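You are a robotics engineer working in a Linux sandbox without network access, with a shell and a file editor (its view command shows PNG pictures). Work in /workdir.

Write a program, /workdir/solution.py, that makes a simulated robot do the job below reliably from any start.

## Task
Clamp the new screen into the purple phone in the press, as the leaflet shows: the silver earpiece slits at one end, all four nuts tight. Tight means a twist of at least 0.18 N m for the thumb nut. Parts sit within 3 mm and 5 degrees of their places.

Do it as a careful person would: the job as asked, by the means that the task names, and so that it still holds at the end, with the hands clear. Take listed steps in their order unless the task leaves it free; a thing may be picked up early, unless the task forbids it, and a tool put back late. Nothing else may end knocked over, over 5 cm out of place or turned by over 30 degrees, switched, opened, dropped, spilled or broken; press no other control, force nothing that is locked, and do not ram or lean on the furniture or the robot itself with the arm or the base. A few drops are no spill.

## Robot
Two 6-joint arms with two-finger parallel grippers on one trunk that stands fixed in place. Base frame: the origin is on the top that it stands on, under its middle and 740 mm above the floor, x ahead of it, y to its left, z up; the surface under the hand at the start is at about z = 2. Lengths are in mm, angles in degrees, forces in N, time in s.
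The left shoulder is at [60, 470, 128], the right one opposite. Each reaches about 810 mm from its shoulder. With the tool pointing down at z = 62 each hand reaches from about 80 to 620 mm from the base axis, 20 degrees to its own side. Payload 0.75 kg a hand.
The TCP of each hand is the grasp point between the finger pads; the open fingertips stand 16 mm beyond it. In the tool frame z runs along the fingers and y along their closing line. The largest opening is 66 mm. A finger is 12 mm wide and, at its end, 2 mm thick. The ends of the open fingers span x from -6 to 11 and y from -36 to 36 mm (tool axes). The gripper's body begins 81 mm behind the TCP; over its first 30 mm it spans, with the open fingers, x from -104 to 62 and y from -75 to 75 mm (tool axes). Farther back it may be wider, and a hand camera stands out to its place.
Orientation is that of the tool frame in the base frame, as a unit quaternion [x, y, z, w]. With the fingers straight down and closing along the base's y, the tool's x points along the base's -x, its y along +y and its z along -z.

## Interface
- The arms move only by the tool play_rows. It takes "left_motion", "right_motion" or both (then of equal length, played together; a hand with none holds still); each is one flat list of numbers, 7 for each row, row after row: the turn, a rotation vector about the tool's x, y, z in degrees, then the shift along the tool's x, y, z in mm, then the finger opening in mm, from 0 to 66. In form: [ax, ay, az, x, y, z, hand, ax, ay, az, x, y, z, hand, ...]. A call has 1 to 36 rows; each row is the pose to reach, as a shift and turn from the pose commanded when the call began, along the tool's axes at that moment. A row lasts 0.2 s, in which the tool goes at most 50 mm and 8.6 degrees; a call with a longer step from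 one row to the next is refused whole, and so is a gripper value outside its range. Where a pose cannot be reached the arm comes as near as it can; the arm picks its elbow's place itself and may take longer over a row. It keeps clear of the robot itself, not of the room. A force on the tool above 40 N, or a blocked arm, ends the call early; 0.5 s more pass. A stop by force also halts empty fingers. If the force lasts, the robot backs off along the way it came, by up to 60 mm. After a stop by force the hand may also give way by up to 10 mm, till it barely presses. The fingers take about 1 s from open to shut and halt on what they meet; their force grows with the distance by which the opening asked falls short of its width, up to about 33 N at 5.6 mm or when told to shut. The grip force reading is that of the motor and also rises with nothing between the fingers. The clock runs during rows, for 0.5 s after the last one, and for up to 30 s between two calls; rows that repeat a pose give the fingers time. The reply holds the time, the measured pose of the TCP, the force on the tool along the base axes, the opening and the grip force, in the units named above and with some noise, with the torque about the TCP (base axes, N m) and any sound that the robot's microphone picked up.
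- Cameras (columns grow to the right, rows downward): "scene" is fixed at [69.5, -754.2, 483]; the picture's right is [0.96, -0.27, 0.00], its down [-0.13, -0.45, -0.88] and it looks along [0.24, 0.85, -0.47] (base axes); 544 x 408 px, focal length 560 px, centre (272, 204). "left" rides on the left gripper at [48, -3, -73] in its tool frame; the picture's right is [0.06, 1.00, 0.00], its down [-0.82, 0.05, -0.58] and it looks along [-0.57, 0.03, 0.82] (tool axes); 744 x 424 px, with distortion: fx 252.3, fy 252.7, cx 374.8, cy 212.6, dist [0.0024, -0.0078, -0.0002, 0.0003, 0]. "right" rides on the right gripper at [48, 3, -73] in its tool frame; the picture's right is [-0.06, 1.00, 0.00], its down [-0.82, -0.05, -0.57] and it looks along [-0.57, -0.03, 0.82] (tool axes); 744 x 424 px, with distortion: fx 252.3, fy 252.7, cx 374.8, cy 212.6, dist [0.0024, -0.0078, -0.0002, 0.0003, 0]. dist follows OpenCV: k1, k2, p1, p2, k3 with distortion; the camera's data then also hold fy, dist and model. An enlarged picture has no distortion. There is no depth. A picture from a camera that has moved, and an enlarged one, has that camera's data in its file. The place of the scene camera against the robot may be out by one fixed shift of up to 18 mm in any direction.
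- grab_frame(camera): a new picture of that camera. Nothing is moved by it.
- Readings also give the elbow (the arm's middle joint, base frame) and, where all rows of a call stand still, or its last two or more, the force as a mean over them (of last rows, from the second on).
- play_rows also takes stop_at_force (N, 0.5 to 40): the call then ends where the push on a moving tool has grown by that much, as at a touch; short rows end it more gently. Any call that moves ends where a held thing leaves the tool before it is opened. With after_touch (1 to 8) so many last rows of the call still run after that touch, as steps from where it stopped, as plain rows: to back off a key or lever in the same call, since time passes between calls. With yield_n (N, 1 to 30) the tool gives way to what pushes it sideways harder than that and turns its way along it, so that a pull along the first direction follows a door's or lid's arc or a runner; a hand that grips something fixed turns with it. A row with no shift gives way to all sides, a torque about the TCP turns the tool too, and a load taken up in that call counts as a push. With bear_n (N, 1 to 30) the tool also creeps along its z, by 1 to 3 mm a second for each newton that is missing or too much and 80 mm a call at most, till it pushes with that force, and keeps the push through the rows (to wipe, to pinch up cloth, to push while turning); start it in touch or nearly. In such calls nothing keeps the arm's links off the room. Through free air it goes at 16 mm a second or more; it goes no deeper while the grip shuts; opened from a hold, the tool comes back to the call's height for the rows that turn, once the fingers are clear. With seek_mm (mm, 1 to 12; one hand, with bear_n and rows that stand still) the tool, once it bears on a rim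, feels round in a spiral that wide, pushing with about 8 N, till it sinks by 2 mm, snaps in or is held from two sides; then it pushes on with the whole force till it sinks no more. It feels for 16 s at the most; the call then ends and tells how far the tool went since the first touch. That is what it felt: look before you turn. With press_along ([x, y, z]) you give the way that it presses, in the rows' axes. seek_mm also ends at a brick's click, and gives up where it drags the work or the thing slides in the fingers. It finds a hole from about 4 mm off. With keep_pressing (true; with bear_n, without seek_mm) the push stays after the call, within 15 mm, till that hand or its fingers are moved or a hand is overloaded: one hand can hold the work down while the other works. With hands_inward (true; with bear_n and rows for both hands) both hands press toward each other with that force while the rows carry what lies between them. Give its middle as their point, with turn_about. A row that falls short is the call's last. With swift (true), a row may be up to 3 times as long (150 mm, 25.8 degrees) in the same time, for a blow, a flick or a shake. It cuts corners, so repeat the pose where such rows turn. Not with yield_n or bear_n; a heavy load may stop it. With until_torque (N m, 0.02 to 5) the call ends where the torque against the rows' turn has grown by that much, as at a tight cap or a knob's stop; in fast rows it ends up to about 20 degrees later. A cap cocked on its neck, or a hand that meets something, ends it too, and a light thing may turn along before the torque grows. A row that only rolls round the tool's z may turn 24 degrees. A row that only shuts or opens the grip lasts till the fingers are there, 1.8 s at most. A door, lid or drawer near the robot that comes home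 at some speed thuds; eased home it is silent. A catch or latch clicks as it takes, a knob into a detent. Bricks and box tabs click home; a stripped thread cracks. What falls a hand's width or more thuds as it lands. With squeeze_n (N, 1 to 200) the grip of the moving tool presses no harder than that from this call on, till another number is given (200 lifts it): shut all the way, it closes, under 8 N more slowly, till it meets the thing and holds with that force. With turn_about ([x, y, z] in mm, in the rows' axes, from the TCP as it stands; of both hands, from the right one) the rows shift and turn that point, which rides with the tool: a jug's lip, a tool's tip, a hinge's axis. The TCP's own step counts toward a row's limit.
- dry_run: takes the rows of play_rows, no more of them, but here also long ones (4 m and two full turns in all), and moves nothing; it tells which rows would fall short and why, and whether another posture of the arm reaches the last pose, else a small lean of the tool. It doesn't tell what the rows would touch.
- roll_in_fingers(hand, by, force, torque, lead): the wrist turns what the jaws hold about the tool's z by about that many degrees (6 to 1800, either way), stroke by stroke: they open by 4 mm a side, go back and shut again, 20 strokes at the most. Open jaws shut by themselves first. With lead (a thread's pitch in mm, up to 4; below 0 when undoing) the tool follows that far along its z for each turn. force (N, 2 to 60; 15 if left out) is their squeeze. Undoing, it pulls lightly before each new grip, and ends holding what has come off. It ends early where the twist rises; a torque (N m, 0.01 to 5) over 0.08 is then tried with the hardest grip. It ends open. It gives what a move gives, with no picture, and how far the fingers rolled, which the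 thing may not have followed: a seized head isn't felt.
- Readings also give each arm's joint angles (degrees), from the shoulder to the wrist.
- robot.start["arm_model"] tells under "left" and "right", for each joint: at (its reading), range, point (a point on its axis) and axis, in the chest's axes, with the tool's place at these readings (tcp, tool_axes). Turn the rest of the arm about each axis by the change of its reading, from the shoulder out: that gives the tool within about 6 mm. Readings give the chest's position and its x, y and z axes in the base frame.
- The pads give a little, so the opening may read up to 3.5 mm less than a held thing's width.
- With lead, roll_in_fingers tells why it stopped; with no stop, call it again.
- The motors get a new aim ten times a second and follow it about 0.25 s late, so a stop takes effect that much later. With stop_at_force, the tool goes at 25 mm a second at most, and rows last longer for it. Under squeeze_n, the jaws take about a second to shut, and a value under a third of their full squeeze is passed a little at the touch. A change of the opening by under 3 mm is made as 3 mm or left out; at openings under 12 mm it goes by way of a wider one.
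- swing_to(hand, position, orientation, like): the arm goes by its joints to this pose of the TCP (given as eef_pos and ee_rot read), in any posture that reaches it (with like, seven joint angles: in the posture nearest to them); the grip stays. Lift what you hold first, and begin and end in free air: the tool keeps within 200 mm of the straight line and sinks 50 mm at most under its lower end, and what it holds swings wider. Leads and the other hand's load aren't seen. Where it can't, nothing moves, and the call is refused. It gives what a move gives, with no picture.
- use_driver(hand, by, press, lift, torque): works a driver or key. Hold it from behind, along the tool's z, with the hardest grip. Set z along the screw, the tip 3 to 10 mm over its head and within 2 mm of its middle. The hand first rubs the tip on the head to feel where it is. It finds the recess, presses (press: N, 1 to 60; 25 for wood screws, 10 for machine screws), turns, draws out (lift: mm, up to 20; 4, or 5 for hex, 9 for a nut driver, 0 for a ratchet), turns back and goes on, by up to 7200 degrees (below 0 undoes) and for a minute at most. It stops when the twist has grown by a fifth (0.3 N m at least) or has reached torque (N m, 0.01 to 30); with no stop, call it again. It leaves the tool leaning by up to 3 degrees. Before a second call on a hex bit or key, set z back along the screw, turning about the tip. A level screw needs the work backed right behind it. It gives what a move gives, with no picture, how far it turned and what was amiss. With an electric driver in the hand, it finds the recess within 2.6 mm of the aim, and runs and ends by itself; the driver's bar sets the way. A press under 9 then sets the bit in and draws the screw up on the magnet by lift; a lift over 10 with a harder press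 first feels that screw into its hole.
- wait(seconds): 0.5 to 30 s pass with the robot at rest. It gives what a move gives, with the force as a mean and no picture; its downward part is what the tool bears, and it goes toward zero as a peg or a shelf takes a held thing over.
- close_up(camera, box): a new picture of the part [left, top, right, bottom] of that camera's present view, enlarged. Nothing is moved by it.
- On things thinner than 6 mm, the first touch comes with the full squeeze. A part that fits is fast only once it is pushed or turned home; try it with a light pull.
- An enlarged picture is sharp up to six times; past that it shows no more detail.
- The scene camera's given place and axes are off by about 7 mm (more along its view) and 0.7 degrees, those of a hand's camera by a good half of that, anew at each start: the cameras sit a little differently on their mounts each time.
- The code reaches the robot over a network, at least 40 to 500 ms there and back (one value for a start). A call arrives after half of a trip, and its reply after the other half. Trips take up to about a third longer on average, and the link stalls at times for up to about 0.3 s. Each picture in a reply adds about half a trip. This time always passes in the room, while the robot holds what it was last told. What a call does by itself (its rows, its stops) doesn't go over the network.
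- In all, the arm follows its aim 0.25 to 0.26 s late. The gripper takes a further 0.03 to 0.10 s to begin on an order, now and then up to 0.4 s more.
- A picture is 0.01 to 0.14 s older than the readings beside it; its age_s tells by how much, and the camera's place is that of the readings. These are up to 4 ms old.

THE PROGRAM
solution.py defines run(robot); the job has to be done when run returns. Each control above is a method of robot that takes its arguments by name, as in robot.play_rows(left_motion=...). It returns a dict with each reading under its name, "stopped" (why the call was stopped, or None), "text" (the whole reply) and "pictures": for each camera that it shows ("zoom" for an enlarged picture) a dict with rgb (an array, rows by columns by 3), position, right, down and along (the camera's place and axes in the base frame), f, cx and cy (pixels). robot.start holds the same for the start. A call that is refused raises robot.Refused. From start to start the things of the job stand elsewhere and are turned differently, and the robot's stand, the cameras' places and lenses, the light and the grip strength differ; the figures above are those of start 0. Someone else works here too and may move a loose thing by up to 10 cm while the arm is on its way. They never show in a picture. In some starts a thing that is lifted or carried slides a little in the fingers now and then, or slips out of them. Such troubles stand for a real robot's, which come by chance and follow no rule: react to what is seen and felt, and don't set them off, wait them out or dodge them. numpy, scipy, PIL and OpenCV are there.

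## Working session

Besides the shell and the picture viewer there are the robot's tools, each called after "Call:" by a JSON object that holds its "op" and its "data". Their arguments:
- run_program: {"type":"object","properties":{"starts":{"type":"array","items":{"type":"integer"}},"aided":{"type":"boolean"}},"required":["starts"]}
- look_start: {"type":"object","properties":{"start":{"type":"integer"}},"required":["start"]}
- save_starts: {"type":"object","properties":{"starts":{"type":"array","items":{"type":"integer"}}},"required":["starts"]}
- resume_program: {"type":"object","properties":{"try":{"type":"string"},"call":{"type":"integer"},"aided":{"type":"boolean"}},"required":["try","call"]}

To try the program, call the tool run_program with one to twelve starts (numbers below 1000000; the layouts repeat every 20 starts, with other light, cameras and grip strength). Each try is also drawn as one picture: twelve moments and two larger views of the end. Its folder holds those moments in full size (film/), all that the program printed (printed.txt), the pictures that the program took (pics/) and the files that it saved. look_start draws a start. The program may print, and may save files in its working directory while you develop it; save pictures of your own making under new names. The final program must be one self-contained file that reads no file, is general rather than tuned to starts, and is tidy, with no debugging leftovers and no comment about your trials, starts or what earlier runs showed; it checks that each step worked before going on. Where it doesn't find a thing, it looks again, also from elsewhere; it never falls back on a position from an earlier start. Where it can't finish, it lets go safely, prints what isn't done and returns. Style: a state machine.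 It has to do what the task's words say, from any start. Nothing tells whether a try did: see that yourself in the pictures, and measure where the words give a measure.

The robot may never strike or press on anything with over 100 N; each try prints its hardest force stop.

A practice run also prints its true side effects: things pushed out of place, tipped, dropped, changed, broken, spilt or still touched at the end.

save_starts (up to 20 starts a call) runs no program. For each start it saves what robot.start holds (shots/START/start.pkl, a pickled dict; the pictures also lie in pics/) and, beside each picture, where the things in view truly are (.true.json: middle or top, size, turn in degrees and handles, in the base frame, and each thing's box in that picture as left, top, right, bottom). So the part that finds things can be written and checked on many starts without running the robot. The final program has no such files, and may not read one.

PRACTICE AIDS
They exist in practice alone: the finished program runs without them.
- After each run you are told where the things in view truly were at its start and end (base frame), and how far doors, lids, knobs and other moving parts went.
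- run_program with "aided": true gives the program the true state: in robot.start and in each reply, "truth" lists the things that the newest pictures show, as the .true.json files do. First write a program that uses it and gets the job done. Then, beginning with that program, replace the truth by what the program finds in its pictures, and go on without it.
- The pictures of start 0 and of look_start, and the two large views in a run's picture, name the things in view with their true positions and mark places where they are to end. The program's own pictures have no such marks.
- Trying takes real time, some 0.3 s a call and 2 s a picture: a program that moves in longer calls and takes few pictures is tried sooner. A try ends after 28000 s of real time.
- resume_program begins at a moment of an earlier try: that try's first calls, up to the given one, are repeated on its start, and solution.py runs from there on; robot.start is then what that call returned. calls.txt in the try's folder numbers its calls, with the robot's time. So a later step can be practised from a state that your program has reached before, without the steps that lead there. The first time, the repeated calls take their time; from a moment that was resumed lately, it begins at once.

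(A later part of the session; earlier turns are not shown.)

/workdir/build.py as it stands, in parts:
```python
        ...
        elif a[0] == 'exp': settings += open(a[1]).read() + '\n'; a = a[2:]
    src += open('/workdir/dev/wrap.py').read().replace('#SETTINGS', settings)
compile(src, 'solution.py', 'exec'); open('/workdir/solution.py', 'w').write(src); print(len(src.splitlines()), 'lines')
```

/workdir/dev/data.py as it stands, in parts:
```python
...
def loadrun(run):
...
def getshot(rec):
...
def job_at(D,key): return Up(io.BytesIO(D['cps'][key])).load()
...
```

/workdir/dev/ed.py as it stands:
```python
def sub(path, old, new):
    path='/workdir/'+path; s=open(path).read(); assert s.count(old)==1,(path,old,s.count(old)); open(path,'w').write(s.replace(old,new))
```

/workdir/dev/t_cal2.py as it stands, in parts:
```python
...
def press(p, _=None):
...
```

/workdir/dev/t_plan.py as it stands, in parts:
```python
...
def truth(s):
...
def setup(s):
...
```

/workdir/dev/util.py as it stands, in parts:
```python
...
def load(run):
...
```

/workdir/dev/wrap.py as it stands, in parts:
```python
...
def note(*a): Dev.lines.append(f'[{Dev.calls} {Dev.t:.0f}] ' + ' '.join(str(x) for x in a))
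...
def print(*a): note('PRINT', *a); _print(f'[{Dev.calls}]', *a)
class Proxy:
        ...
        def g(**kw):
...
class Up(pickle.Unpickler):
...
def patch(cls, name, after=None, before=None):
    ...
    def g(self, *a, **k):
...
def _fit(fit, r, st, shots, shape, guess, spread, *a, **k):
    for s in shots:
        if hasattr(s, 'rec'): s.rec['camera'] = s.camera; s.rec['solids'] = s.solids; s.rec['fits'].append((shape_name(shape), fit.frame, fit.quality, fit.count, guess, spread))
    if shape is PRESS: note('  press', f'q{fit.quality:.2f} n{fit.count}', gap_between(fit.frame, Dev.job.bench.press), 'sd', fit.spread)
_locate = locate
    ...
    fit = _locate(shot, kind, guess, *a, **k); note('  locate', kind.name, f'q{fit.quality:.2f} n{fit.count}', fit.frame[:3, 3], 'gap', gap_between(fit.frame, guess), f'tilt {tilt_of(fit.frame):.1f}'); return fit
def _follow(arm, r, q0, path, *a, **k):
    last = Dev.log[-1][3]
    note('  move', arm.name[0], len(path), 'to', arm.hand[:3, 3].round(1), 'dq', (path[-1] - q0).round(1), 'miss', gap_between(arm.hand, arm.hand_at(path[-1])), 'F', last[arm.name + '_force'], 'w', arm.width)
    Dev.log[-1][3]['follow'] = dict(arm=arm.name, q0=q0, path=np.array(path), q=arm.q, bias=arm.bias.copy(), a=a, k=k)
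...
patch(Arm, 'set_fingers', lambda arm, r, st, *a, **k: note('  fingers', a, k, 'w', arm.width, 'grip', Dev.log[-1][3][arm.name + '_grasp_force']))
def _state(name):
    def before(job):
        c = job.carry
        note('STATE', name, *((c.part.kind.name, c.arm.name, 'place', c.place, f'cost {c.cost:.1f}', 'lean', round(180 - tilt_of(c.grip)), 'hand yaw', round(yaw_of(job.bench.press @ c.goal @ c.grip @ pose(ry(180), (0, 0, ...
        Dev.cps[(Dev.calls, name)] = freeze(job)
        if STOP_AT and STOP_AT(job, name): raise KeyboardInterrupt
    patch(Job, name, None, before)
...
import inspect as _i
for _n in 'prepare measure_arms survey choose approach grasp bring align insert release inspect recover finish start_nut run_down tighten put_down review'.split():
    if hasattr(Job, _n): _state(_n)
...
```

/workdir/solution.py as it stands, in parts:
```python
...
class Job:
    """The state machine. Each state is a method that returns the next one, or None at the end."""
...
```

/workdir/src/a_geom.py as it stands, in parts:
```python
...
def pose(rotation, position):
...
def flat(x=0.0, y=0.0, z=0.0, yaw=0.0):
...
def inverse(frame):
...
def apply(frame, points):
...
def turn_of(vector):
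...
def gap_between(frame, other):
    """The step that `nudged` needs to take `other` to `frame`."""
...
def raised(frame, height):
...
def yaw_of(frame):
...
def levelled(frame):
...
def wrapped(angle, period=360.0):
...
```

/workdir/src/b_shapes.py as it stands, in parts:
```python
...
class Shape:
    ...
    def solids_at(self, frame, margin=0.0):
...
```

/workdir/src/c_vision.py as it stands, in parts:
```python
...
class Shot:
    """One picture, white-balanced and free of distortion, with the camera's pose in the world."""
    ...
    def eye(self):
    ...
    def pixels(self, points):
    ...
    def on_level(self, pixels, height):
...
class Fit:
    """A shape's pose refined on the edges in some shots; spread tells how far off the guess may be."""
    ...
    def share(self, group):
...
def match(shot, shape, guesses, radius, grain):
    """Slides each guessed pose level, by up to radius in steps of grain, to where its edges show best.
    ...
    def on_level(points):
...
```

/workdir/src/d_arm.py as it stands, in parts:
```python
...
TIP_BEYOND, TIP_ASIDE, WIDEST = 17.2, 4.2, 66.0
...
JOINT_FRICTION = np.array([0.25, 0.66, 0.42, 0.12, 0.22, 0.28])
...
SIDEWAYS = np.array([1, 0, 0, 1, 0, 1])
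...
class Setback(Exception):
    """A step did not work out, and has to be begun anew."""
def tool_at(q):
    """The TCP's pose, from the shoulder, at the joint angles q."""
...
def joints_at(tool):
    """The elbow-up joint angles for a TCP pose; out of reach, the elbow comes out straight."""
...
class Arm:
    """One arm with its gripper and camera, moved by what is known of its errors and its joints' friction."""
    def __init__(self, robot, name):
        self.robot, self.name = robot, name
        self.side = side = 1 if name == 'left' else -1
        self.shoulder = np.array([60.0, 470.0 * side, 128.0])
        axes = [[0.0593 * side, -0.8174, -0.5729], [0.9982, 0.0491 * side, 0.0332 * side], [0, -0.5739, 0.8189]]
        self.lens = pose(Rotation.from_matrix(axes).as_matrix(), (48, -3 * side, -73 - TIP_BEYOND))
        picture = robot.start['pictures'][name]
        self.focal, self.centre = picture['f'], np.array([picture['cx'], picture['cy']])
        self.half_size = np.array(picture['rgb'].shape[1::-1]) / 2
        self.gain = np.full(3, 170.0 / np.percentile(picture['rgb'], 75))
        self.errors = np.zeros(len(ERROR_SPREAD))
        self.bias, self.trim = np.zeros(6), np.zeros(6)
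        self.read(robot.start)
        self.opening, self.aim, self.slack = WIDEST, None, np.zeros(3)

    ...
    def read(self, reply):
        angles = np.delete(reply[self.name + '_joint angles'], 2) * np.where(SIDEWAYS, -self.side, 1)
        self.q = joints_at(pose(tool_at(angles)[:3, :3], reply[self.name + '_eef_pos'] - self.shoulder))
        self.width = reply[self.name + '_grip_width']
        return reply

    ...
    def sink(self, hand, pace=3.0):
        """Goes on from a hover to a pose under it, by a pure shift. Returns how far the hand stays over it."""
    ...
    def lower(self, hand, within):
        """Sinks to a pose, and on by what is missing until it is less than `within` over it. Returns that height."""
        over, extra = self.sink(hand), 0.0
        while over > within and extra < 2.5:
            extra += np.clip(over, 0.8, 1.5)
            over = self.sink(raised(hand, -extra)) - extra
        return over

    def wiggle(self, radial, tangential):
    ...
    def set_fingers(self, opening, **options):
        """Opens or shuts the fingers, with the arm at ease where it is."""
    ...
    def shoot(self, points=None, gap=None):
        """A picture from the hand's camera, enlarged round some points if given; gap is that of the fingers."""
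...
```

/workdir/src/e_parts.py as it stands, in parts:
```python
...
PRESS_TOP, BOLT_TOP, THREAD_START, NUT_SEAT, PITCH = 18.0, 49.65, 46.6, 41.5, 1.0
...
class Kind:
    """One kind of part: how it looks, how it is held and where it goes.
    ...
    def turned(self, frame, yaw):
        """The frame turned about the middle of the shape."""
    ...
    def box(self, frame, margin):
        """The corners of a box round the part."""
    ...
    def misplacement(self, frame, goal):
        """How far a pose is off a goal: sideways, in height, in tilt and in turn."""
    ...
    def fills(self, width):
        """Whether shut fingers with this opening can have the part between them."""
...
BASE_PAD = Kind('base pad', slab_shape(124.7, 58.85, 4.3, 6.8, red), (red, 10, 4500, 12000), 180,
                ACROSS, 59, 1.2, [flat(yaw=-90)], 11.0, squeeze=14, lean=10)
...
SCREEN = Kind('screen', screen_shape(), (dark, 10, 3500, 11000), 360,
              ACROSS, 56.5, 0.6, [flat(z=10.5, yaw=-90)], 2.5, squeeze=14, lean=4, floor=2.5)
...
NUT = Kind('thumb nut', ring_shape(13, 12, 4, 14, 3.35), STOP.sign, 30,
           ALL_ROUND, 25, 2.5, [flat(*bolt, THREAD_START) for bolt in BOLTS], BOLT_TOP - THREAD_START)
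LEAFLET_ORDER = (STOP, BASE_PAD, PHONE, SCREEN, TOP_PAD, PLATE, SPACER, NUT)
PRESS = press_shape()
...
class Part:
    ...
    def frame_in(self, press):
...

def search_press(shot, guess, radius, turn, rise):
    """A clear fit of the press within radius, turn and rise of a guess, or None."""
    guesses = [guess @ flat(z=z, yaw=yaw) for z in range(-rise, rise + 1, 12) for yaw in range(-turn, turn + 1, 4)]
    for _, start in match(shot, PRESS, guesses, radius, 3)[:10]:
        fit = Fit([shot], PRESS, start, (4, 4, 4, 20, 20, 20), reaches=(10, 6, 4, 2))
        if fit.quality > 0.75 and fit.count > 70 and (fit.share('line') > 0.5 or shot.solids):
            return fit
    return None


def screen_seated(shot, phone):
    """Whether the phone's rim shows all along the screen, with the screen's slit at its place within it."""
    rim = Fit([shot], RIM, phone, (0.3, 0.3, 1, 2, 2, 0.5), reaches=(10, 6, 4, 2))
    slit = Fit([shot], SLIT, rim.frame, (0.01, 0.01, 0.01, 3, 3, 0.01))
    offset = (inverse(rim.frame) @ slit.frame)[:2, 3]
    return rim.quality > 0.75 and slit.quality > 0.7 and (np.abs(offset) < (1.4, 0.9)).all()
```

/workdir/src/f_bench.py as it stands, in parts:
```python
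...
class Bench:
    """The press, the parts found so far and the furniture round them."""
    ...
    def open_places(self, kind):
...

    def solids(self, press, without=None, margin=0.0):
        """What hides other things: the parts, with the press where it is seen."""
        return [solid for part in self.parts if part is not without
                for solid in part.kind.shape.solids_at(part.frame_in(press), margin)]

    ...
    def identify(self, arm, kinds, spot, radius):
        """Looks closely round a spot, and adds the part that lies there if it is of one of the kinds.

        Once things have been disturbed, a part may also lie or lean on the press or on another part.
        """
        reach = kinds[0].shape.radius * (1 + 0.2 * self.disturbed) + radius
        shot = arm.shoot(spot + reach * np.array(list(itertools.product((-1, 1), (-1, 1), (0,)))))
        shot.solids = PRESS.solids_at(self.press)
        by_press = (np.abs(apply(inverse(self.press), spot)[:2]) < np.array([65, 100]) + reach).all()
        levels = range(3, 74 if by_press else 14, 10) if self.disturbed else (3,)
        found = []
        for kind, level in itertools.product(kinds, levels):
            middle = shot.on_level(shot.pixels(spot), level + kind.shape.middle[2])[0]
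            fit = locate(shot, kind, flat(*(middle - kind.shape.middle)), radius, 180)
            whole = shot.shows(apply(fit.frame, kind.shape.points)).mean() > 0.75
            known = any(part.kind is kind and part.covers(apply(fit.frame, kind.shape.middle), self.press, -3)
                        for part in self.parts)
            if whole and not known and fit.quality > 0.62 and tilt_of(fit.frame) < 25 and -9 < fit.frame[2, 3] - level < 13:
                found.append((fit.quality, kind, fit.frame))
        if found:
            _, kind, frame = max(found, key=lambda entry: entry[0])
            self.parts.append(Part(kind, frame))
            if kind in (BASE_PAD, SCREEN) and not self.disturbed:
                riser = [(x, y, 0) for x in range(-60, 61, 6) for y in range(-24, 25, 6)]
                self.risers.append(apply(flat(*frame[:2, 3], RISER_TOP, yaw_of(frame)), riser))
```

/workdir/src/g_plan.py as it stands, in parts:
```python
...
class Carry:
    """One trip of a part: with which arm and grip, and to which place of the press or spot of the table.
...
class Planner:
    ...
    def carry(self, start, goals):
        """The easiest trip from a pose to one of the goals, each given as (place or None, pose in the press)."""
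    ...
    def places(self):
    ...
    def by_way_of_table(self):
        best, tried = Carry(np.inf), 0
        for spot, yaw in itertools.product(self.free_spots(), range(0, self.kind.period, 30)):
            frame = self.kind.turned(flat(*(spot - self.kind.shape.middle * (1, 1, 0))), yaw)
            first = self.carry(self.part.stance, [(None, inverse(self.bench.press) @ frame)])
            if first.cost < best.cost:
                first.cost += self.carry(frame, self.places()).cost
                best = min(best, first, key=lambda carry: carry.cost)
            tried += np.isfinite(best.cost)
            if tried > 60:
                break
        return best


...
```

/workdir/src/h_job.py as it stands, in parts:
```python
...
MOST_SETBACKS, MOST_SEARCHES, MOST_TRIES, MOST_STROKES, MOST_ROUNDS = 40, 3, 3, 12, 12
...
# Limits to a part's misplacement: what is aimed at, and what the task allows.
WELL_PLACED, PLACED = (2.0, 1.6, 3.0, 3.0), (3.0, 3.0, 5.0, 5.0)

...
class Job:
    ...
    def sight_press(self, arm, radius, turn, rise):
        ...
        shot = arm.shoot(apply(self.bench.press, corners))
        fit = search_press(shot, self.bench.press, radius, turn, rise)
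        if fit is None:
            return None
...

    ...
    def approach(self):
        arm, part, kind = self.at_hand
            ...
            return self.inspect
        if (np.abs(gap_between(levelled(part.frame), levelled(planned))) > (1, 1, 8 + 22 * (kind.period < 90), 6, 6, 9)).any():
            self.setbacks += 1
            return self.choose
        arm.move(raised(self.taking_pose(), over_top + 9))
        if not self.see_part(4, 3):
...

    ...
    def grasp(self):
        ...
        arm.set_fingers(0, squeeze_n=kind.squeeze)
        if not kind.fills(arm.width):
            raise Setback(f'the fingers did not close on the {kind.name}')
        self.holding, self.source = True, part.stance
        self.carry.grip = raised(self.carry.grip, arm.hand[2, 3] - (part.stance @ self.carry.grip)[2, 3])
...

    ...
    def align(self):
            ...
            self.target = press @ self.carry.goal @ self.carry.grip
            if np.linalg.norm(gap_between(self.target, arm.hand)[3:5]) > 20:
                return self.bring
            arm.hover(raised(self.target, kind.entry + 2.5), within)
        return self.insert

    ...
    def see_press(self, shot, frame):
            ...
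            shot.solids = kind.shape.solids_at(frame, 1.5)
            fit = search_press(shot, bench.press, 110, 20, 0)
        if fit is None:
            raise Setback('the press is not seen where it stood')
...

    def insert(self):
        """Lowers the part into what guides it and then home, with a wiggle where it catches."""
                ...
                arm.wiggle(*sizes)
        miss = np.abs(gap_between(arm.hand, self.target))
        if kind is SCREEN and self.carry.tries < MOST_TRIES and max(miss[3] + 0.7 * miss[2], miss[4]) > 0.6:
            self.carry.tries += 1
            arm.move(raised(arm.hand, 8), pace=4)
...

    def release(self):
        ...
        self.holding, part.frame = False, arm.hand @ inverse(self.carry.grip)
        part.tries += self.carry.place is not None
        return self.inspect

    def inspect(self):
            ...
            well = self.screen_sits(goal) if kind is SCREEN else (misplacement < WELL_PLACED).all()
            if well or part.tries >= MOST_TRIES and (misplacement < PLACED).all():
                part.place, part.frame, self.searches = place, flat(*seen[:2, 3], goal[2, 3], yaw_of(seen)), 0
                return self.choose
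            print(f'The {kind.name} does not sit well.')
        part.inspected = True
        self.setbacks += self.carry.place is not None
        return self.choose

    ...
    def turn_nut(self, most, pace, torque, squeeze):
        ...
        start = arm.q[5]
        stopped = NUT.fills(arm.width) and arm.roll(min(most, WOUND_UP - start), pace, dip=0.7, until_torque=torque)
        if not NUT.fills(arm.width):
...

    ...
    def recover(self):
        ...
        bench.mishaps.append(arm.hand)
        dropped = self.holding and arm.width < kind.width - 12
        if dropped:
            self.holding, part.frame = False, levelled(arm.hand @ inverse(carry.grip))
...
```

```bash
cd /workdir && cat > /tmp/e.py <<'E'
import sys; sys.path.insert(0,'/workdir/dev')
from ed import sub
f='src/f_bench.py'
sub(f,'''    def solids(self, press, without=None, margin=0.0):
        """What hides other things: the parts, with the press where it is seen."""
        return [solid for part in self.parts if part is not without
                for solid in part.kind.shape.solids_at(part.frame_in(press), margin)]''','''    def solids(self, without=None, margin=0.0):
        """The solids of the parts, which hide other things."""
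        return [solid for part in self.parts if part is not without
                for solid in part.kind.shape.solids_at(part.frame_in(self.press), margin)]''')
sub(f,"if kind in (BASE_PAD, SCREEN) and not self.disturbed:","if kind in (BASE_PAD, SCREEN) and 5 < frame[2, 3] < 14:")
f='src/g_plan.py'
sub(f,"key=lambda carry: carry.cost)\n    for planner","key=lambda carry: carry.cost, default=Carry(np.inf))\n    for planner")
f='src/d_arm.py'
sub(f,'''        over, extra = self.sink(hand), 0.0
        while over > within and extra < 2.5:
            extra += np.clip(over, 0.8, 1.5)
            over = self.sink(raised(hand, -extra)) - extra
        return over
''','''        extra = -0.4
        while True:
            over = self.sink(raised(hand, -extra)) - extra
            if over < within or extra > 2.5:
                return over
            extra += np.clip(over, 0.8, 1.5)
''')
f='src/e_parts.py'
s=open(f).read(); i=s.index('def search_press'); j=s.index('def screen_seated')
open(f,'w').write(s[:i]+'''def search_press(shot, guess, radius, turn, rise, accept):
    """The first accepted fit of the press within radius, turn and rise of a guess, or None."""
    guesses = [guess @ flat(z=z, yaw=yaw) for z in range(-rise, rise + 1, 12) for yaw in range(-turn, turn + 1, 4)]
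    fits = (Fit([shot], PRESS, start, (4, 4, 4, 20, 20, 20), reaches=(10, 6, 4, 2))
            for _, start in match(shot, PRESS, guesses, radius, 3)[:10])
    return next(filter(accept, fits), None)


'''+s[j:])
f='src/h_job.py'
sub(f,"fit = search_press(shot, self.bench.press, radius, turn, rise)\n","""fit = search_press(shot, self.bench.press, radius, turn, rise,
                           lambda fit: fit.quality > 0.75 and fit.count > 70 and fit.share('line') > 0.5)
""")
sub(f,"fit = search_press(shot, bench.press, 110, 20, 0)\n","""fit = search_press(shot, bench.press, 110, 20, 0, lambda fit: fit.share('top') > 0.75
                               and fit.spread.max() < 0.8 and abs(fit.frame[2, 3] - PRESS_TOP) < 2.5)
""")
sub(f,"""        if (np.abs(gap_between(levelled(part.frame), levelled(planned))) > (1, 1, 8 + 22 * (kind.period < 90), 6, 6, 9)).any():
            self.setbacks += 1
            return self.choose
""","""        if (kind.misplacement(part.frame, planned) > (8, 9, 9, 8)).any():
            self.setbacks += 1
            return self.choose
""")
sub(f,"""        if not kind.fills(arm.width):
            raise Setback(f'the {kind.name} has moved in the fingers')
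""","")
sub(f,"""[3:5]) > 20:
                return self.bring
""","""[3:5]) > 20:
                raise Setback('the press has moved')
""")
sub(f,"""        miss = np.abs(gap_between(arm.hand, self.target))
        if kind is SCREEN and self.carry.tries < MOST_TRIES and max(miss[3] + 0.7 * miss[2], miss[4]) > 0.6:
""","""        side, _, _, turn = kind.misplacement(*(hand @ inverse(self.carry.grip) for hand in (arm.hand, self.target)))
        if kind is SCREEN and self.carry.tries < MOST_TRIES and side + 0.7 * turn > 0.7:
""")
sub(f,"        part.tries += self.carry.place is not None\n","")
sub(f,"""            print(f'The {kind.name} does not sit well.')
""","""            print(f'The {kind.name} does not sit well.')
            part.tries += 1
""")
sub(f,"if well or part.tries >= MOST_TRIES and","if well or part.tries + 1 >= MOST_TRIES and")
sub(f,"""        dropped = self.holding and arm.width < kind.width - 12
""","""        if self.holding:
            arm.set_fingers(0)
        dropped = self.holding and arm.width < kind.width - 12
""")
f='dev/wrap.py'
sub(f,"start_nut run_down tighten put_down review","seek run_down tighten put_down")
sub(f,"def _state(name):","""_mis = Kind.misplacement
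def _misplacement(kind, frame, goal):
    r = _mis(kind, frame, goal)
    if sys._getframe(1).f_code.co_name in ('inspect', 'insert'): note('  MIS', sys._getframe(1).f_code.co_name, kind.name, r, gap_between(frame, goal)[3:])
    return r
Kind.misplacement = _misplacement
_seated = screen_seated
def screen_seated(shot, phone):
    r = _seated(shot, phone); shot.rec['phone'] = phone; note('  SEATED', r); return r
def _reach(job, r, st, place):
    arm = job.carry.arm; note('  NUT', place, 'height', None if r is None else round(r, 2), 'press', job.bench.press[:2, 3], 'strokes', job.strokes, 'round', job.rounds)
    if st > 14 and r is not None and job.rounds:
        shot = arm.shoot(); shot.solids = job.bench.solids(margin=1); fit = locate_press(shot, job.bench.press); note('  PRESS', f'q{fit.quality:.2f} n{fit.count}', gap_between(fit.frame, job.bench.press))
patch(Job, 'reach_nut', _reach, lambda job, place: 99)
def _state(name):""")
sub(f,"    if shape is PRESS: note('  press'","    if shape is PRESS and sys._getframe(2).f_code.co_name == '<genexpr>': note('  press'")
sub(f,"def _follow(","""_lp = locate_press
def locate_press(shot, guess):
    fit = _lp(shot, guess); note('  press', f'q{fit.quality:.2f} n{fit.count}', gap_between(fit.frame, guess), 'sd', fit.spread[3:]); return fit
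def _follow(""")
E
python3 /tmp/e.py; grep -n "\.rest(\|kind.push\|\.missing(" src/*.py; cat dev/t_refit.py; python3 build.py
```

```text
src/f_bench.py:173:            for patch in self.spots(overview, kinds[0].sign) if self.missing(*kinds) else ():
src/h_job.py:106:            if self.bench.missing(*LEAFLET_ORDER):
src/h_job.py:121:            if bench.missing(kind):
src/h_job.py:123:            if bench.missing(kind):
src/h_job.py:137:        if self.bench.missing(kind) and self.searches < MOST_SEARCHES:
from data import *
names=sys.argv[2].split(',')
for run in sys.argv[1].split(','):
  for r in sorted(glob.glob(f'/workdir/runs/{run}*')):
    D=loadrun(os.path.basename(r)); print(r[-11:])
    for rec in D['shots']:
        for name in names:
            b=best(rec,name)
            if b and rec['state'][1] not in ('survey',):
                k=KINDS[name]; s=getshot(rec); job=job_at(D,rec['state'])
                if job.carry is None or job.carry.part.kind is not k: continue
                if rec['state'][1]=='align': g=rec['hand']@inverse(job.carry.grip); f=locate(s,k,g,5,0,(2,2,2,2,2,2))
                else: g=b[1]; f=locate(s,k,g,6,6)
                ref=job.bench.press@job.carry.goal if rec['state'][1]=='inspect' else g
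                loc=lambda fr:gap_between(inverse(ref)@fr,np.eye(4))
                print(' ',rec['call'],rec['state'][1][:5],name,f'q {b[2]:.2f}->{f.quality:.2f}','z %.1f'%f.frame[2,3],loc(b[1]).round(1) if rec['state'][1]!='approach' else '','->',loc(f.frame).round(1))
1722 lines
```

```bash
cd /workdir/dev && cat > t_insp.py <<'E'
from data import *
for run in sys.argv[1:]:
  for r in sorted(glob.glob(f'/workdir/runs/{run}*')):
    D=loadrun(os.path.basename(r)); print(r[-11:]); out=[]
    sh=[s for s in D['shots'] if s['state'][1]=='inspect']
    for near,wide in zip(sh[::2],sh[1::2]):
        job=job_at(D,near['state']); part=job.carry.part; k=part.kind
        if job.carry.place is None: continue
        B=job.bench; s=getshot(near); s.solids=PRESS.solids_at(B.press)+B.solids(without=part); f=locate(s,k,part.frame,6,6)
        w=getshot(wide); w.solids=B.solids(without=part,margin=1)+k.shape.solids_at(f.frame,1.5); p=locate_press(w,B.press)
        m=k.misplacement(inverse(p.frame)@f.frame,k.places[job.carry.place])
        out.append(f"{k.name[:6]} {f.quality:.2f}/{p.quality:.2f} {m.round(1)}"+('' if (m<WELL_PLACED).all() else '!!'))
    print('  '+' | '.join(out))
E
python3 t_insp.py 018
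cat > mock.py <<'E'
"""logic test with a perfect robot and truth-based vision"""
from t_plan import *
import traceback
seed=int(sys.argv[2]); trouble=float(sys.argv[3]); rng=np.random.default_rng(seed)
T=setup(int(sys.argv[1])); truthparts=T.parts; P=T.press
class Fk:
    def __init__(s,frame,q): s.frame,s.quality,s.count,s.information,s.spread=frame,q,100,np.eye(6)*100,np.zeros(6)
    def share(s,g): return 1
class Robot:
    class Refused(Exception): pass
    def __init__(s):
        s.start=pickle.load(open(f'../shots/{sys.argv[1]}/start.pkl','rb')); s.A={n:Arm(s,n) for n in ('left','right')}
        s.cmd={n:flat(*a.shoulder)@tool_at(a.q) for n,a in s.A.items()}; s.w={'left':66,'right':66}; s.held={}; s.calls=0; s.t=0
    def reply(s,stopped=None):
        s.calls+=1; r=dict(stopped=stopped,text='')
        for n,a in s.A.items():
            q=joints_at(flat(*-a.shoulder)@s.cmd[n]); r[n+'_joint angles']=np.insert(q*np.where(SIDEWAYS,-a.side,1),2,0); r[n+'_eef_pos']=s.cmd[n][:3,3]; r[n+'_grip_width']=s.w[n]
        return r
    def swing_to(s,hand,position,orientation): s.cmd[hand]=pose(Rotation.from_quat(orientation).as_matrix(),position); return s.reply()
    def play_rows(s,**k):
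        n='left' if 'left_motion' in k else 'right'; rows=np.reshape(k[n+'_motion'],(-1,7)); assert len(rows)<=36; s.t+=0.7+0.2*len(rows)
        c0=s.cmd[n]; prev=np.eye(4)
        for r in rows:
            step=pose(turn_of(r[:3]),r[3:6]); g=gap_between(step,prev); prev=step
            assert np.linalg.norm(g[3:])<=50 and (np.linalg.norm(g[:3])<=8.6 or np.linalg.norm(g[[0,1,3,4,5]])<1e-3 and abs(g[2])<=24),g
            s.cmd[n]=c0@step; H=s.cmd[n]@flat(z=TIP_BEYOND)
            if n in s.held:
                p,grip=s.held[n]
                if r[6]>s.w[n]+3 or rng.random()<trouble*0.002:
                    del s.held[n]; f=levelled(p.frame); local=apply(inverse(P),f[:3,3]); near=[g for g in p.kind.places if np.linalg.norm(g[:2,3]-local[:2])<4]
                    if near: f[:2,3]=(P@near[0])[:2,3]+rng.normal(size=2)*(0.2+2*(rng.random()<trouble*0.2)); f[2,3]=min(f[2,3],(P@near[0])[2,3]) if p.kind is NUT else (P@near[0])[2,3]
                    else: f[2,3]=18 if (np.abs(local[:2])<(65,100)).all() else 2
                    p.frame=f
                    if r[6]<=s.w[n]+3: s.w[n]=0; return s.reply('the held thing left the tool')
                elif 'until_torque' in k or p.kind is NUT and 55<p.frame[2,3]<64:
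                    p.frame=raised(p.frame,-g[2]/360)@flat(yaw=-g[2])
                    if p.frame[2,3]<59.2: p.frame[2,3]=59.2; return s.reply('torque')
                    continue
                else: p.frame=H@inverse(grip); continue
            if r[6]==0 and s.w[n]>0:
                c=[p for p in truthparts if np.linalg.norm((apply(p.frame,p.kind.shape.middle)-H[:3,3])[:2])<12 and p.frame[2,3]+p.kind.height>H[2,3] and s.w[n]>p.kind.width]
                if c and rng.random()>trouble*0.05: p=max(c,key=lambda p:p.frame[2,3]); s.held[n]=p,inverse(p.frame)@H; s.w[n]=p.kind.width-1; continue
            s.w[n]=r[6]
            if rng.random()<trouble*0.0005: return s.reply('force')
        return s.reply()
    def grab_frame(s,camera): return dict(pictures={camera:s.start['pictures'][camera]})
    def close_up(s,camera,box): assert box[2]>box[0] and box[3]>box[1] and min(box)>=0; return dict(pictures={'zoom':s.start['pictures'][camera]})
def locate(shot,kind,guess,radius,turn,spread=None):
    c=[p for p in truthparts if p.kind is kind and np.linalg.norm((apply(p.frame,kind.shape.middle)-apply(guess,kind.shape.middle))[:2])<1.4*radius+2 and abs(p.frame[2,3]-guess[2,3])<9]
    if not c or rng.random()<trouble*0.02: return Fk(guess,0.2)
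    f=c[0].frame; return Fk(min((kind.turned(f,y) for y in range(0,360,kind.period)),key=lambda g:abs(wrapped(yaw_of(g)-yaw_of(guess)))),0.9)
def locate_press(shot,guess): return Fk(P,0.2 if rng.random()<trouble*0.05 else 0.9)
def search_press(shot,guess,r,t,z,accept): return Fk(P,0.9) if accept(Fk(P,0.9)) and rng.random()>trouble*0.1 else None
def screen_seated(shot,phone): return rng.random()>trouble*0.5
Arm.find_fingers=lambda a:True; Bench.balance=lambda *a:None; Shot.shows=lambda s,p,m=4:np.ones(len(p),bool)
Bench.spots=lambda b,shot,sign:[shot.on_level(shot.pixels(apply(p.frame,p.kind.shape.middle)),sign[1])[0] for p in truthparts if p.kind.sign is sign and np.linalg.norm(p.frame[:2,3]-shot.eye[:2])<220]
Arm.resting_aim=lambda a,q:q; JOINT_FRICTION=JOINT_FRICTION*0
R=Robot(); job=Job(R); job.run(); print('calls',R.calls,'t',round(R.t),'setbacks',job.setbacks)
E
python3 mock.py 0 0 0 | tail -5; (python3 mock.py 3 1 1 | cut -c1-130 | tail -32)
```

```text
/018_start0
  corner 0.97/0.82 [0.3 0.  0.1 0.2] | corner 1.00/0.96 [ 0.4 -0.2  0.3  0.1] | corner 1.00/0.96 [ 0.2 -0.2  0.2  0.1] | corner 1.00/0.97 [0.6 0.1 0.2 0.1] | base p 0.99/0.96 [1.7 0.  0.1 0.1] | phone 0.98/0.94 [1.  0.2 0.3 0.1] | screen 0.81/0.97 [  1.2   1.9   1.4 180. ]!! | top pa 0.92/0.96 [0.8 1.3 1.4 0.1] | pressu 0.96/0.85 [0.8 0.2 0.1 0. ] | spacer 0.96/0.93 [ 0.8 -0.1  0.   0. ] | spacer 0.95/0.93 [ 0.5 -0.3  0.1  0. ] | spacer 0.91/0.96 [0.9 0.5 0.3 0. ] | spacer 0.96/0.96 [ 0.2 -0.5  0.   0. ]
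018_start13
  corner 1.00/0.93 [0.3 0.  0.3 0.1] | corner 0.99/0.83 [0.5 0.2 0.1 0. ] | corner 0.99/0.97 [ 0.5 -0.   0.3  0.3] | corner 1.00/0.84 [0.4 0.3 0.3 0.1] | base p 1.00/0.93 [0.4 0.3 0.1 0.3] | phone 0.95/0.89 [0.2 0.3 0.4 0.1]
018_start16
  corner 0.99/0.85 [0.4 0.1 0.1 0. ] | corner 1.00/0.99 [ 0.3 -0.2  0.2  0. ] | corner 0.93/0.95 [0.2 0.2 0.1 0.1] | corner 0.96/0.92 [ 0.3 -0.1  0.1  0.1] | base p 0.99/0.90 [0.9 0.1 0.1 0. ] | phone 0.95/0.91 [0.6 0.2 0.1 0.1] | screen 0.92/0.95 [0.6 1.  0.5 0.1] | top pa 1.00/0.91 [3.  0.5 0.1 0. ]!! | pressu 0.94/0.87 [ 1.3 -0.2  0.3  0. ] | spacer 0.92/0.77 [ 0.2 -0.2  0.1  0. ] | spacer 0.92/0.92 [0.6 0.2 0.1 0. ] | spacer 0.94/0.87 [0.8 1.7 0.4 0. ]!! | spacer 0.95/0.89 [0.6 0.  0.1 0. ]
/018_start3
  corner 0.99/0.91 [0.1 0.1 0.  0.4] | corner 1.00/0.95 [0.2 0.2 0.3 0.4] | corner 1.00/0.87 [ 0.6 -0.1  0.2  0.3] | corner 1.00/0.88 [0.2 0.2 0.  0.1] | base p 0.98/0.97 [0.5 0.2 0.1 0.5] | phone 0.92/0.96 [0.6 0.2 0.3 0.2]
/018_start4
  corner 1.00/0.84 [0.5 0.2 0.  0. ] | corner 0.98/0.86 [0.3 0.  0.3 0. ] | corner 1.00/0.82 [0.1 0.  0.3 0. ] | corner 0.99/0.82 [0.2 0.2 0.1 0. ] | base p 0.95/0.94 [0.9 0.  0.5 0. ] | phone 0.92/0.90 [0.4 0.2 0.3 0.2] | screen 0.84/0.92 [0.6 2.6 1.2 0.2]!! | top pa 0.99/0.90 [0.5 0.2 0.1 0. ] | pressu 0.89/0.92 [ 1.  -0.1  0.3  0.1] | spacer 0.96/0.78 [0.2 0.  0.1 0. ] | spacer 0.91/0.81 [ 0.5 -0.   0.6  0. ] | spacer 0.97/0.70 [0.4 0.8 0.2 0. ] | spacer 0.92/0.79 [0.8 1.1 0.6 0. ]
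/018_start9
  corner 1.00/0.88 [0.3 0.1 0.1 0.2] | corner 0.95/0.98 [ 0.7 -0.2  0.3  0. ] | corner 0.99/0.87 [ 0.1 -0.1  0.2  0.1] | corner 1.00/0.99 [ 0.2 -0.2  0.1  0.1] | base p 0.99/0.95 [0.6 0.2 0.2 0.3] | phone 0.93/0.94 [0.6 0.2 0.5 0.1] | screen 0.83/0.93 [0.4 2.2 1.  0.2]!! | top pa 0.94/0.95 [6.5 1.  0.8 0.2]!! | pressu 0.92/0.90 [ 0.5 -0.2  0.3  0.1] | spacer 0.91/0.82 [ 0.3 -0.1  0.2  0. ] | spacer 0.93/0.88 [0.5 0.1 0.2 0. ] | spacer 0.92/0.70 [0.8 0.7 0.2 0. ] | spacer 0.92/0.85 [1.2 0.8 0.6 0. ]
Setback in measure_arms: the left camera has not seen the press often enough
Setback in measure_arms: the left camera has not seen the press often enough
Setback in measure_arms: the left camera has not seen the press often enough
Not done: 4 x corner stop to place, 1 x base pad to place, 1 x phone to place, 1 x screen to place, 1 x top pad to place, 1 x pressure plate to place, 4 x spacer to place, 4 x thumb nut to place, 4 x thumb nut to tighten.
calls 37 t 130 setbacks 3
Setback in measure_arms: the left camera has not seen the press often enough
Setback in measure_arms: the left camera has not seen the press often enough
Setback in measure_arms: the left camera has not seen the press often enough
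Not done: 4 x corner stop to place, 1 x base pad to place, 1 x phone to place, 1 x screen to place, 1 x top pad to place, 1 x pres
calls 37 t 130 setbacks 3
```

```bash
cd /workdir/dev && sed -i 's/^Arm.resting_aim=.*/import lib; Arm.resting_aim=lambda a,q:q; lib.JOINT_FRICTION=JOINT_FRICTION*0; lib.locate,lib.locate_press,lib.search_press,lib.screen_seated=locate,locate_press,search_press,screen_seated/' mock.py && sed -i 's/WELL_PLACED, PLACED = (2.0, 1.6, 3.0, 3.0)/WELL_PLACED, PLACED = (2.2, 2.2, 3.0, 3.0)/' ../src/h_job.py && (python3 mock.py 0 0 0 | tail -5) & (cd /workdir/dev; sleep 1; python3 mock.py 3 1 1 | cut -c1-130 | tail -32); wait; cd /workdir/dev; grep -n "locate screen\|locate phone" ../runs/018_start0/notes.txt | cut -c1-150 | tail -12
```

```text
Not done: 1 x thumb nut to place, 4 x thumb nut to tighten.
calls 377 t 1090 setbacks 0
Setback in measure_arms: the right camera has not seen the press often enough
Setback in grasp: the fingers did not close on the corner stop
Setback in inspect: the press is not seen where it stood
Setback in approach: the left arm was stopped: force
The top pad does not sit well.
The spacer is not where it should be.
The spacer does not sit well.
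Setback in survey: the left arm was stopped: force
Setback in bring: the left arm was stopped: the held thing left the tool
The thumb nut is not where it should be.
Not done: 1 x thumb nut to place, 4 x thumb nut to tighten.
calls 450 t 1289 setbacks 10
50:[55 108]   locate screen q0.70 n83 [369.68 -18.97   5.05] gap [  0.14  -0.08  93.41   5.77 -24.14   2.05] tilt 0.1
56:[60 113]   locate screen q0.68 n92 [369.42 -20.67   6.48] gap [-0.38  1.54 93.31  2.94 -6.87  3.48] tilt 1.4
268:[244 386]   locate phone q0.82 n143 [339.16 334.59  -0.41] gap [-1.66 -0.69 -0.18  0.05  0.23 -0.39] tilt 1.0
270:[246 387]   locate phone q0.83 n143 [338.93 334.48   0.14] gap [ 0.33 -0.12  0.09 -0.23 -0.11  0.55] tilt 0.6
279:[254 399]   locate phone q0.89 n142 [249.11  33.53  44.59] gap [-0.1  -0.68 -0.06 -0.05 -0.52  0.9 ] tilt 0.7
282:[257 401]   locate phone q0.83 n133 [249.37  34.84  32.04] gap [ 0.03  0.23  0.02  0.02  0.01 -0.02] tilt 0.2
291:[264 409]   locate phone q0.95 n168 [248.59  35.71  21.77] gap [-0.18 -1.14  0.07  0.39 -0.99 -0.44] tilt 0.8
298:[267 421]   locate screen q0.90 n129 [368.94 -25.99   7.55] gap [ 0.92 -0.94  0.09 -0.48 -5.32  1.06] tilt 0.4
300:[269 423]   locate screen q0.90 n129 [369.14 -25.83   7.89] gap [-0.01  0.09  0.13  0.2   0.16  0.34] tilt 0.4
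309:[279 440]   locate screen q0.82 n105 [249.19  35.22  47.53] gap [ 0.1   0.34  0.11  0.25 -0.57 -0.02] tilt 0.3
312:[284 446]   locate screen q0.76 n97 [248.95  35.19  34.86] gap [-0.03  0.09 -0.    0.02 -0.01 -0.03] tilt 0.1
321:[292 455]   locate screen q0.68 n98 [248.78  34.34  30.17] gap [-1.04  0.57 -0.03 -2.96  0.99  0.72] tilt 1.4
```

```bash
cd /workdir/dev && cat >> mock.py <<'E'
for k in LEAFLET_ORDER:
    if job.bench.open_places(k): print(k.name,'known',[(p.frame[:3,3].round(),p.place) for p in job.bench.parts if p.kind is k],'true',[p.frame[:3,3].round() for p in truthparts if p.kind is k],job.bench.origin); break
E
python3 mock.py 0 0 0 | tail -2 & python3 v.py 018_start0 267 292 raw; python3 t_plan.py 0; wait
```

```text
calls 377 t 1090 setbacks 0
thumb nut known [(array([-46.,  32.,  47.]), 1), (array([ 46., -32.,  47.]), 3), (array([-46., -32.,  47.]), 2)] true [array([204.,  62.,  63.]), array([296.,  -2.,  63.]), array([204.,  -2.,  63.])] [250.  30.   0.]
0 [250.  30.] | l1 l1 l4 l8/30 | l5/4 | l3/4 | l3/4 | r2 | r2 | r1 l1 r1 l2 | r4 l10/10S(-140,-80) l1 r11/10S(-20,-140) r1 56
```

View /workdir/tmp/a.png

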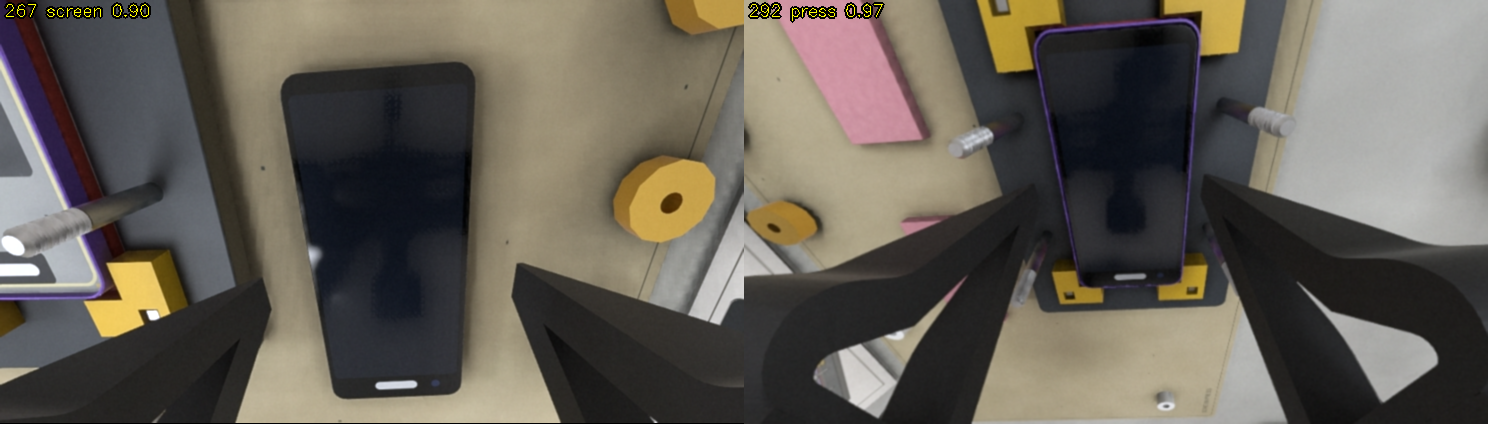

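```bash
cd /workdir/dev && (python3 mock.py 9 0 0 | tail -3 | cut -c1-250) & (cd /workdir/dev; python3 mock.py 13 2 2 | cut -c1-130 | tail -22); wait
```

```text
Not done: 1 x thumb nut to place, 4 x thumb nut to tighten.
calls 351 t 1028 setbacks 0
thumb nut known [(array([-46.,  32.,  47.]), 1), (array([-46., -32.,  47.]), 2), (array([ 46., -32.,  47.]), 3)] true [array([204.,  62.,  63.]), array([204.,  -2.,  63.]), array([296.,  -2.,  63.])] [250.  30.   0.]
Setback in bring: the left arm was stopped: the held thing left the tool
The corner stop is not where it should be.
The corner stop does not sit well.
Setback in grasp: the fingers did not close on the corner stop
Setback in inspect: the press is not seen where it stood
The corner stop does not sit well.
The corner stop is not where it should be.
The corner stop does not sit well.
Setback in insert: the left arm was stopped: the held thing left the tool
The corner stop is not where it should be.
The screen does not sit well.
Setback in grasp: the fingers did not close on the screen
The screen does not sit well.
Setback in grasp: the fingers did not close on the screen
The spacer does not sit well.
Setback in survey: the right arm was stopped: force
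Setback in survey: the left arm was stopped: force
Setback in survey: the right arm was stopped: force
Not done: 1 x thumb nut to place, 4 x thumb nut to tighten.
calls 474 t 1357 setbacks 18
thumb nut known [(array([-46.,  32.,  47.]), 1), (array([ 46., -32.,  47.]), 3), (array([-46., -32.,  47.]), 2)] true [array([154.
```

```bash
cd /workdir/dev && python3 - <<'E'
from t_plan import *
print([(s,len(truth(s))) for s in range(20)])
E
(python3 mock.py 7 0 0 | tail -3 | cut -c1-250) & (cd /workdir/dev; python3 mock.py 15 5 1 | cut -c1-130 | tail -12); wait
```

```text
[(0, 16), (1, 16), (2, 16), (3, 16), (4, 16), (5, 16), (6, 16), (7, 16), (8, 16), (9, 16), (10, 16), (11, 16), (12, 16), (13, 16), (14, 16), (15, 16), (16, 16), (17, 16), (18, 16), (19, 16)]
The corner stop does not sit well.
The base pad does not sit well.
Setback in grasp: the fingers did not close on the top pad
Setback in approach: the right arm was stopped: force
The pressure plate does not sit well.
The pressure plate does not sit well.
The spacer does not sit well.
The spacer does not sit well.
Setback in survey: the left arm was stopped: force
Not done: 1 x thumb nut to place, 4 x thumb nut to tighten.
calls 471 t 1306 setbacks 12
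thumb nut known [(array([46., 32., 47.]), 0), (array([-46.,  32.,  47.]), 1), (array([-46., -32.,  47.]), 2)] true [array([246., 1
Not done: 1 x thumb nut to place, 4 x thumb nut to tighten.
calls 378 t 1117 setbacks 0
thumb nut known [(array([46., 32., 47.]), 0), (array([-46.,  32.,  47.]), 1), (array([-46., -32.,  47.]), 2)] true [array([246., 162.,  63.]), array([154., 162.,  63.]), array([154.,  98.,  63.])] [200. 130.   0.]
```

```bash
cd /workdir/dev && sed -i 's/^T=setup(int(sys.argv\[1\])); truthparts=T.parts; P=T.press/&; truthparts.append(Part(NUT,flat(*Planner(T,T.loose(NUT)[0]).free_spots()[3])))/' mock.py && (python3 mock.py 7 0 0 | tail -3 | cut -c1-250) & (sleep 1; cd /workdir/dev; python3 mock.py 15 5 1 | cut -c1-130 | tail -9); wait; cd /workdir; python3 - <<'E'
import pickle,glob
D=pickle.load(open('runs/018_start9/dev.pkl','rb'))
E
grep -c "locate thumb nut q[01].[7-9]\|locate thumb nut q1" runs/018_start9/notes.txt
```

```text
The corner stop is not where it should be.
The corner stop does not sit well.
The screen does not sit well.
Setback in grasp: the fingers did not close on the screen
Setback in align: the right arm was stopped: the held thing left the tool
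The top pad is not where it should be.
Not done: 1 x top pad to place, 1 x pressure plate to place, 4 x spacer to place, 4 x thumb nut to place, 4 x thumb nut to tighten
calls 192 t 499 setbacks 8
top pad known [(array([204.,  79.,  18.]), None)] true [array([204.,  79.,  18.])] [200.  80.   0.]
Done: the screen is clamped and all four nuts are tight.
calls 444 t 1046 setbacks 0
10
```

```bash
cd /workdir && python3 build.py
```

```text
1722 lines
```

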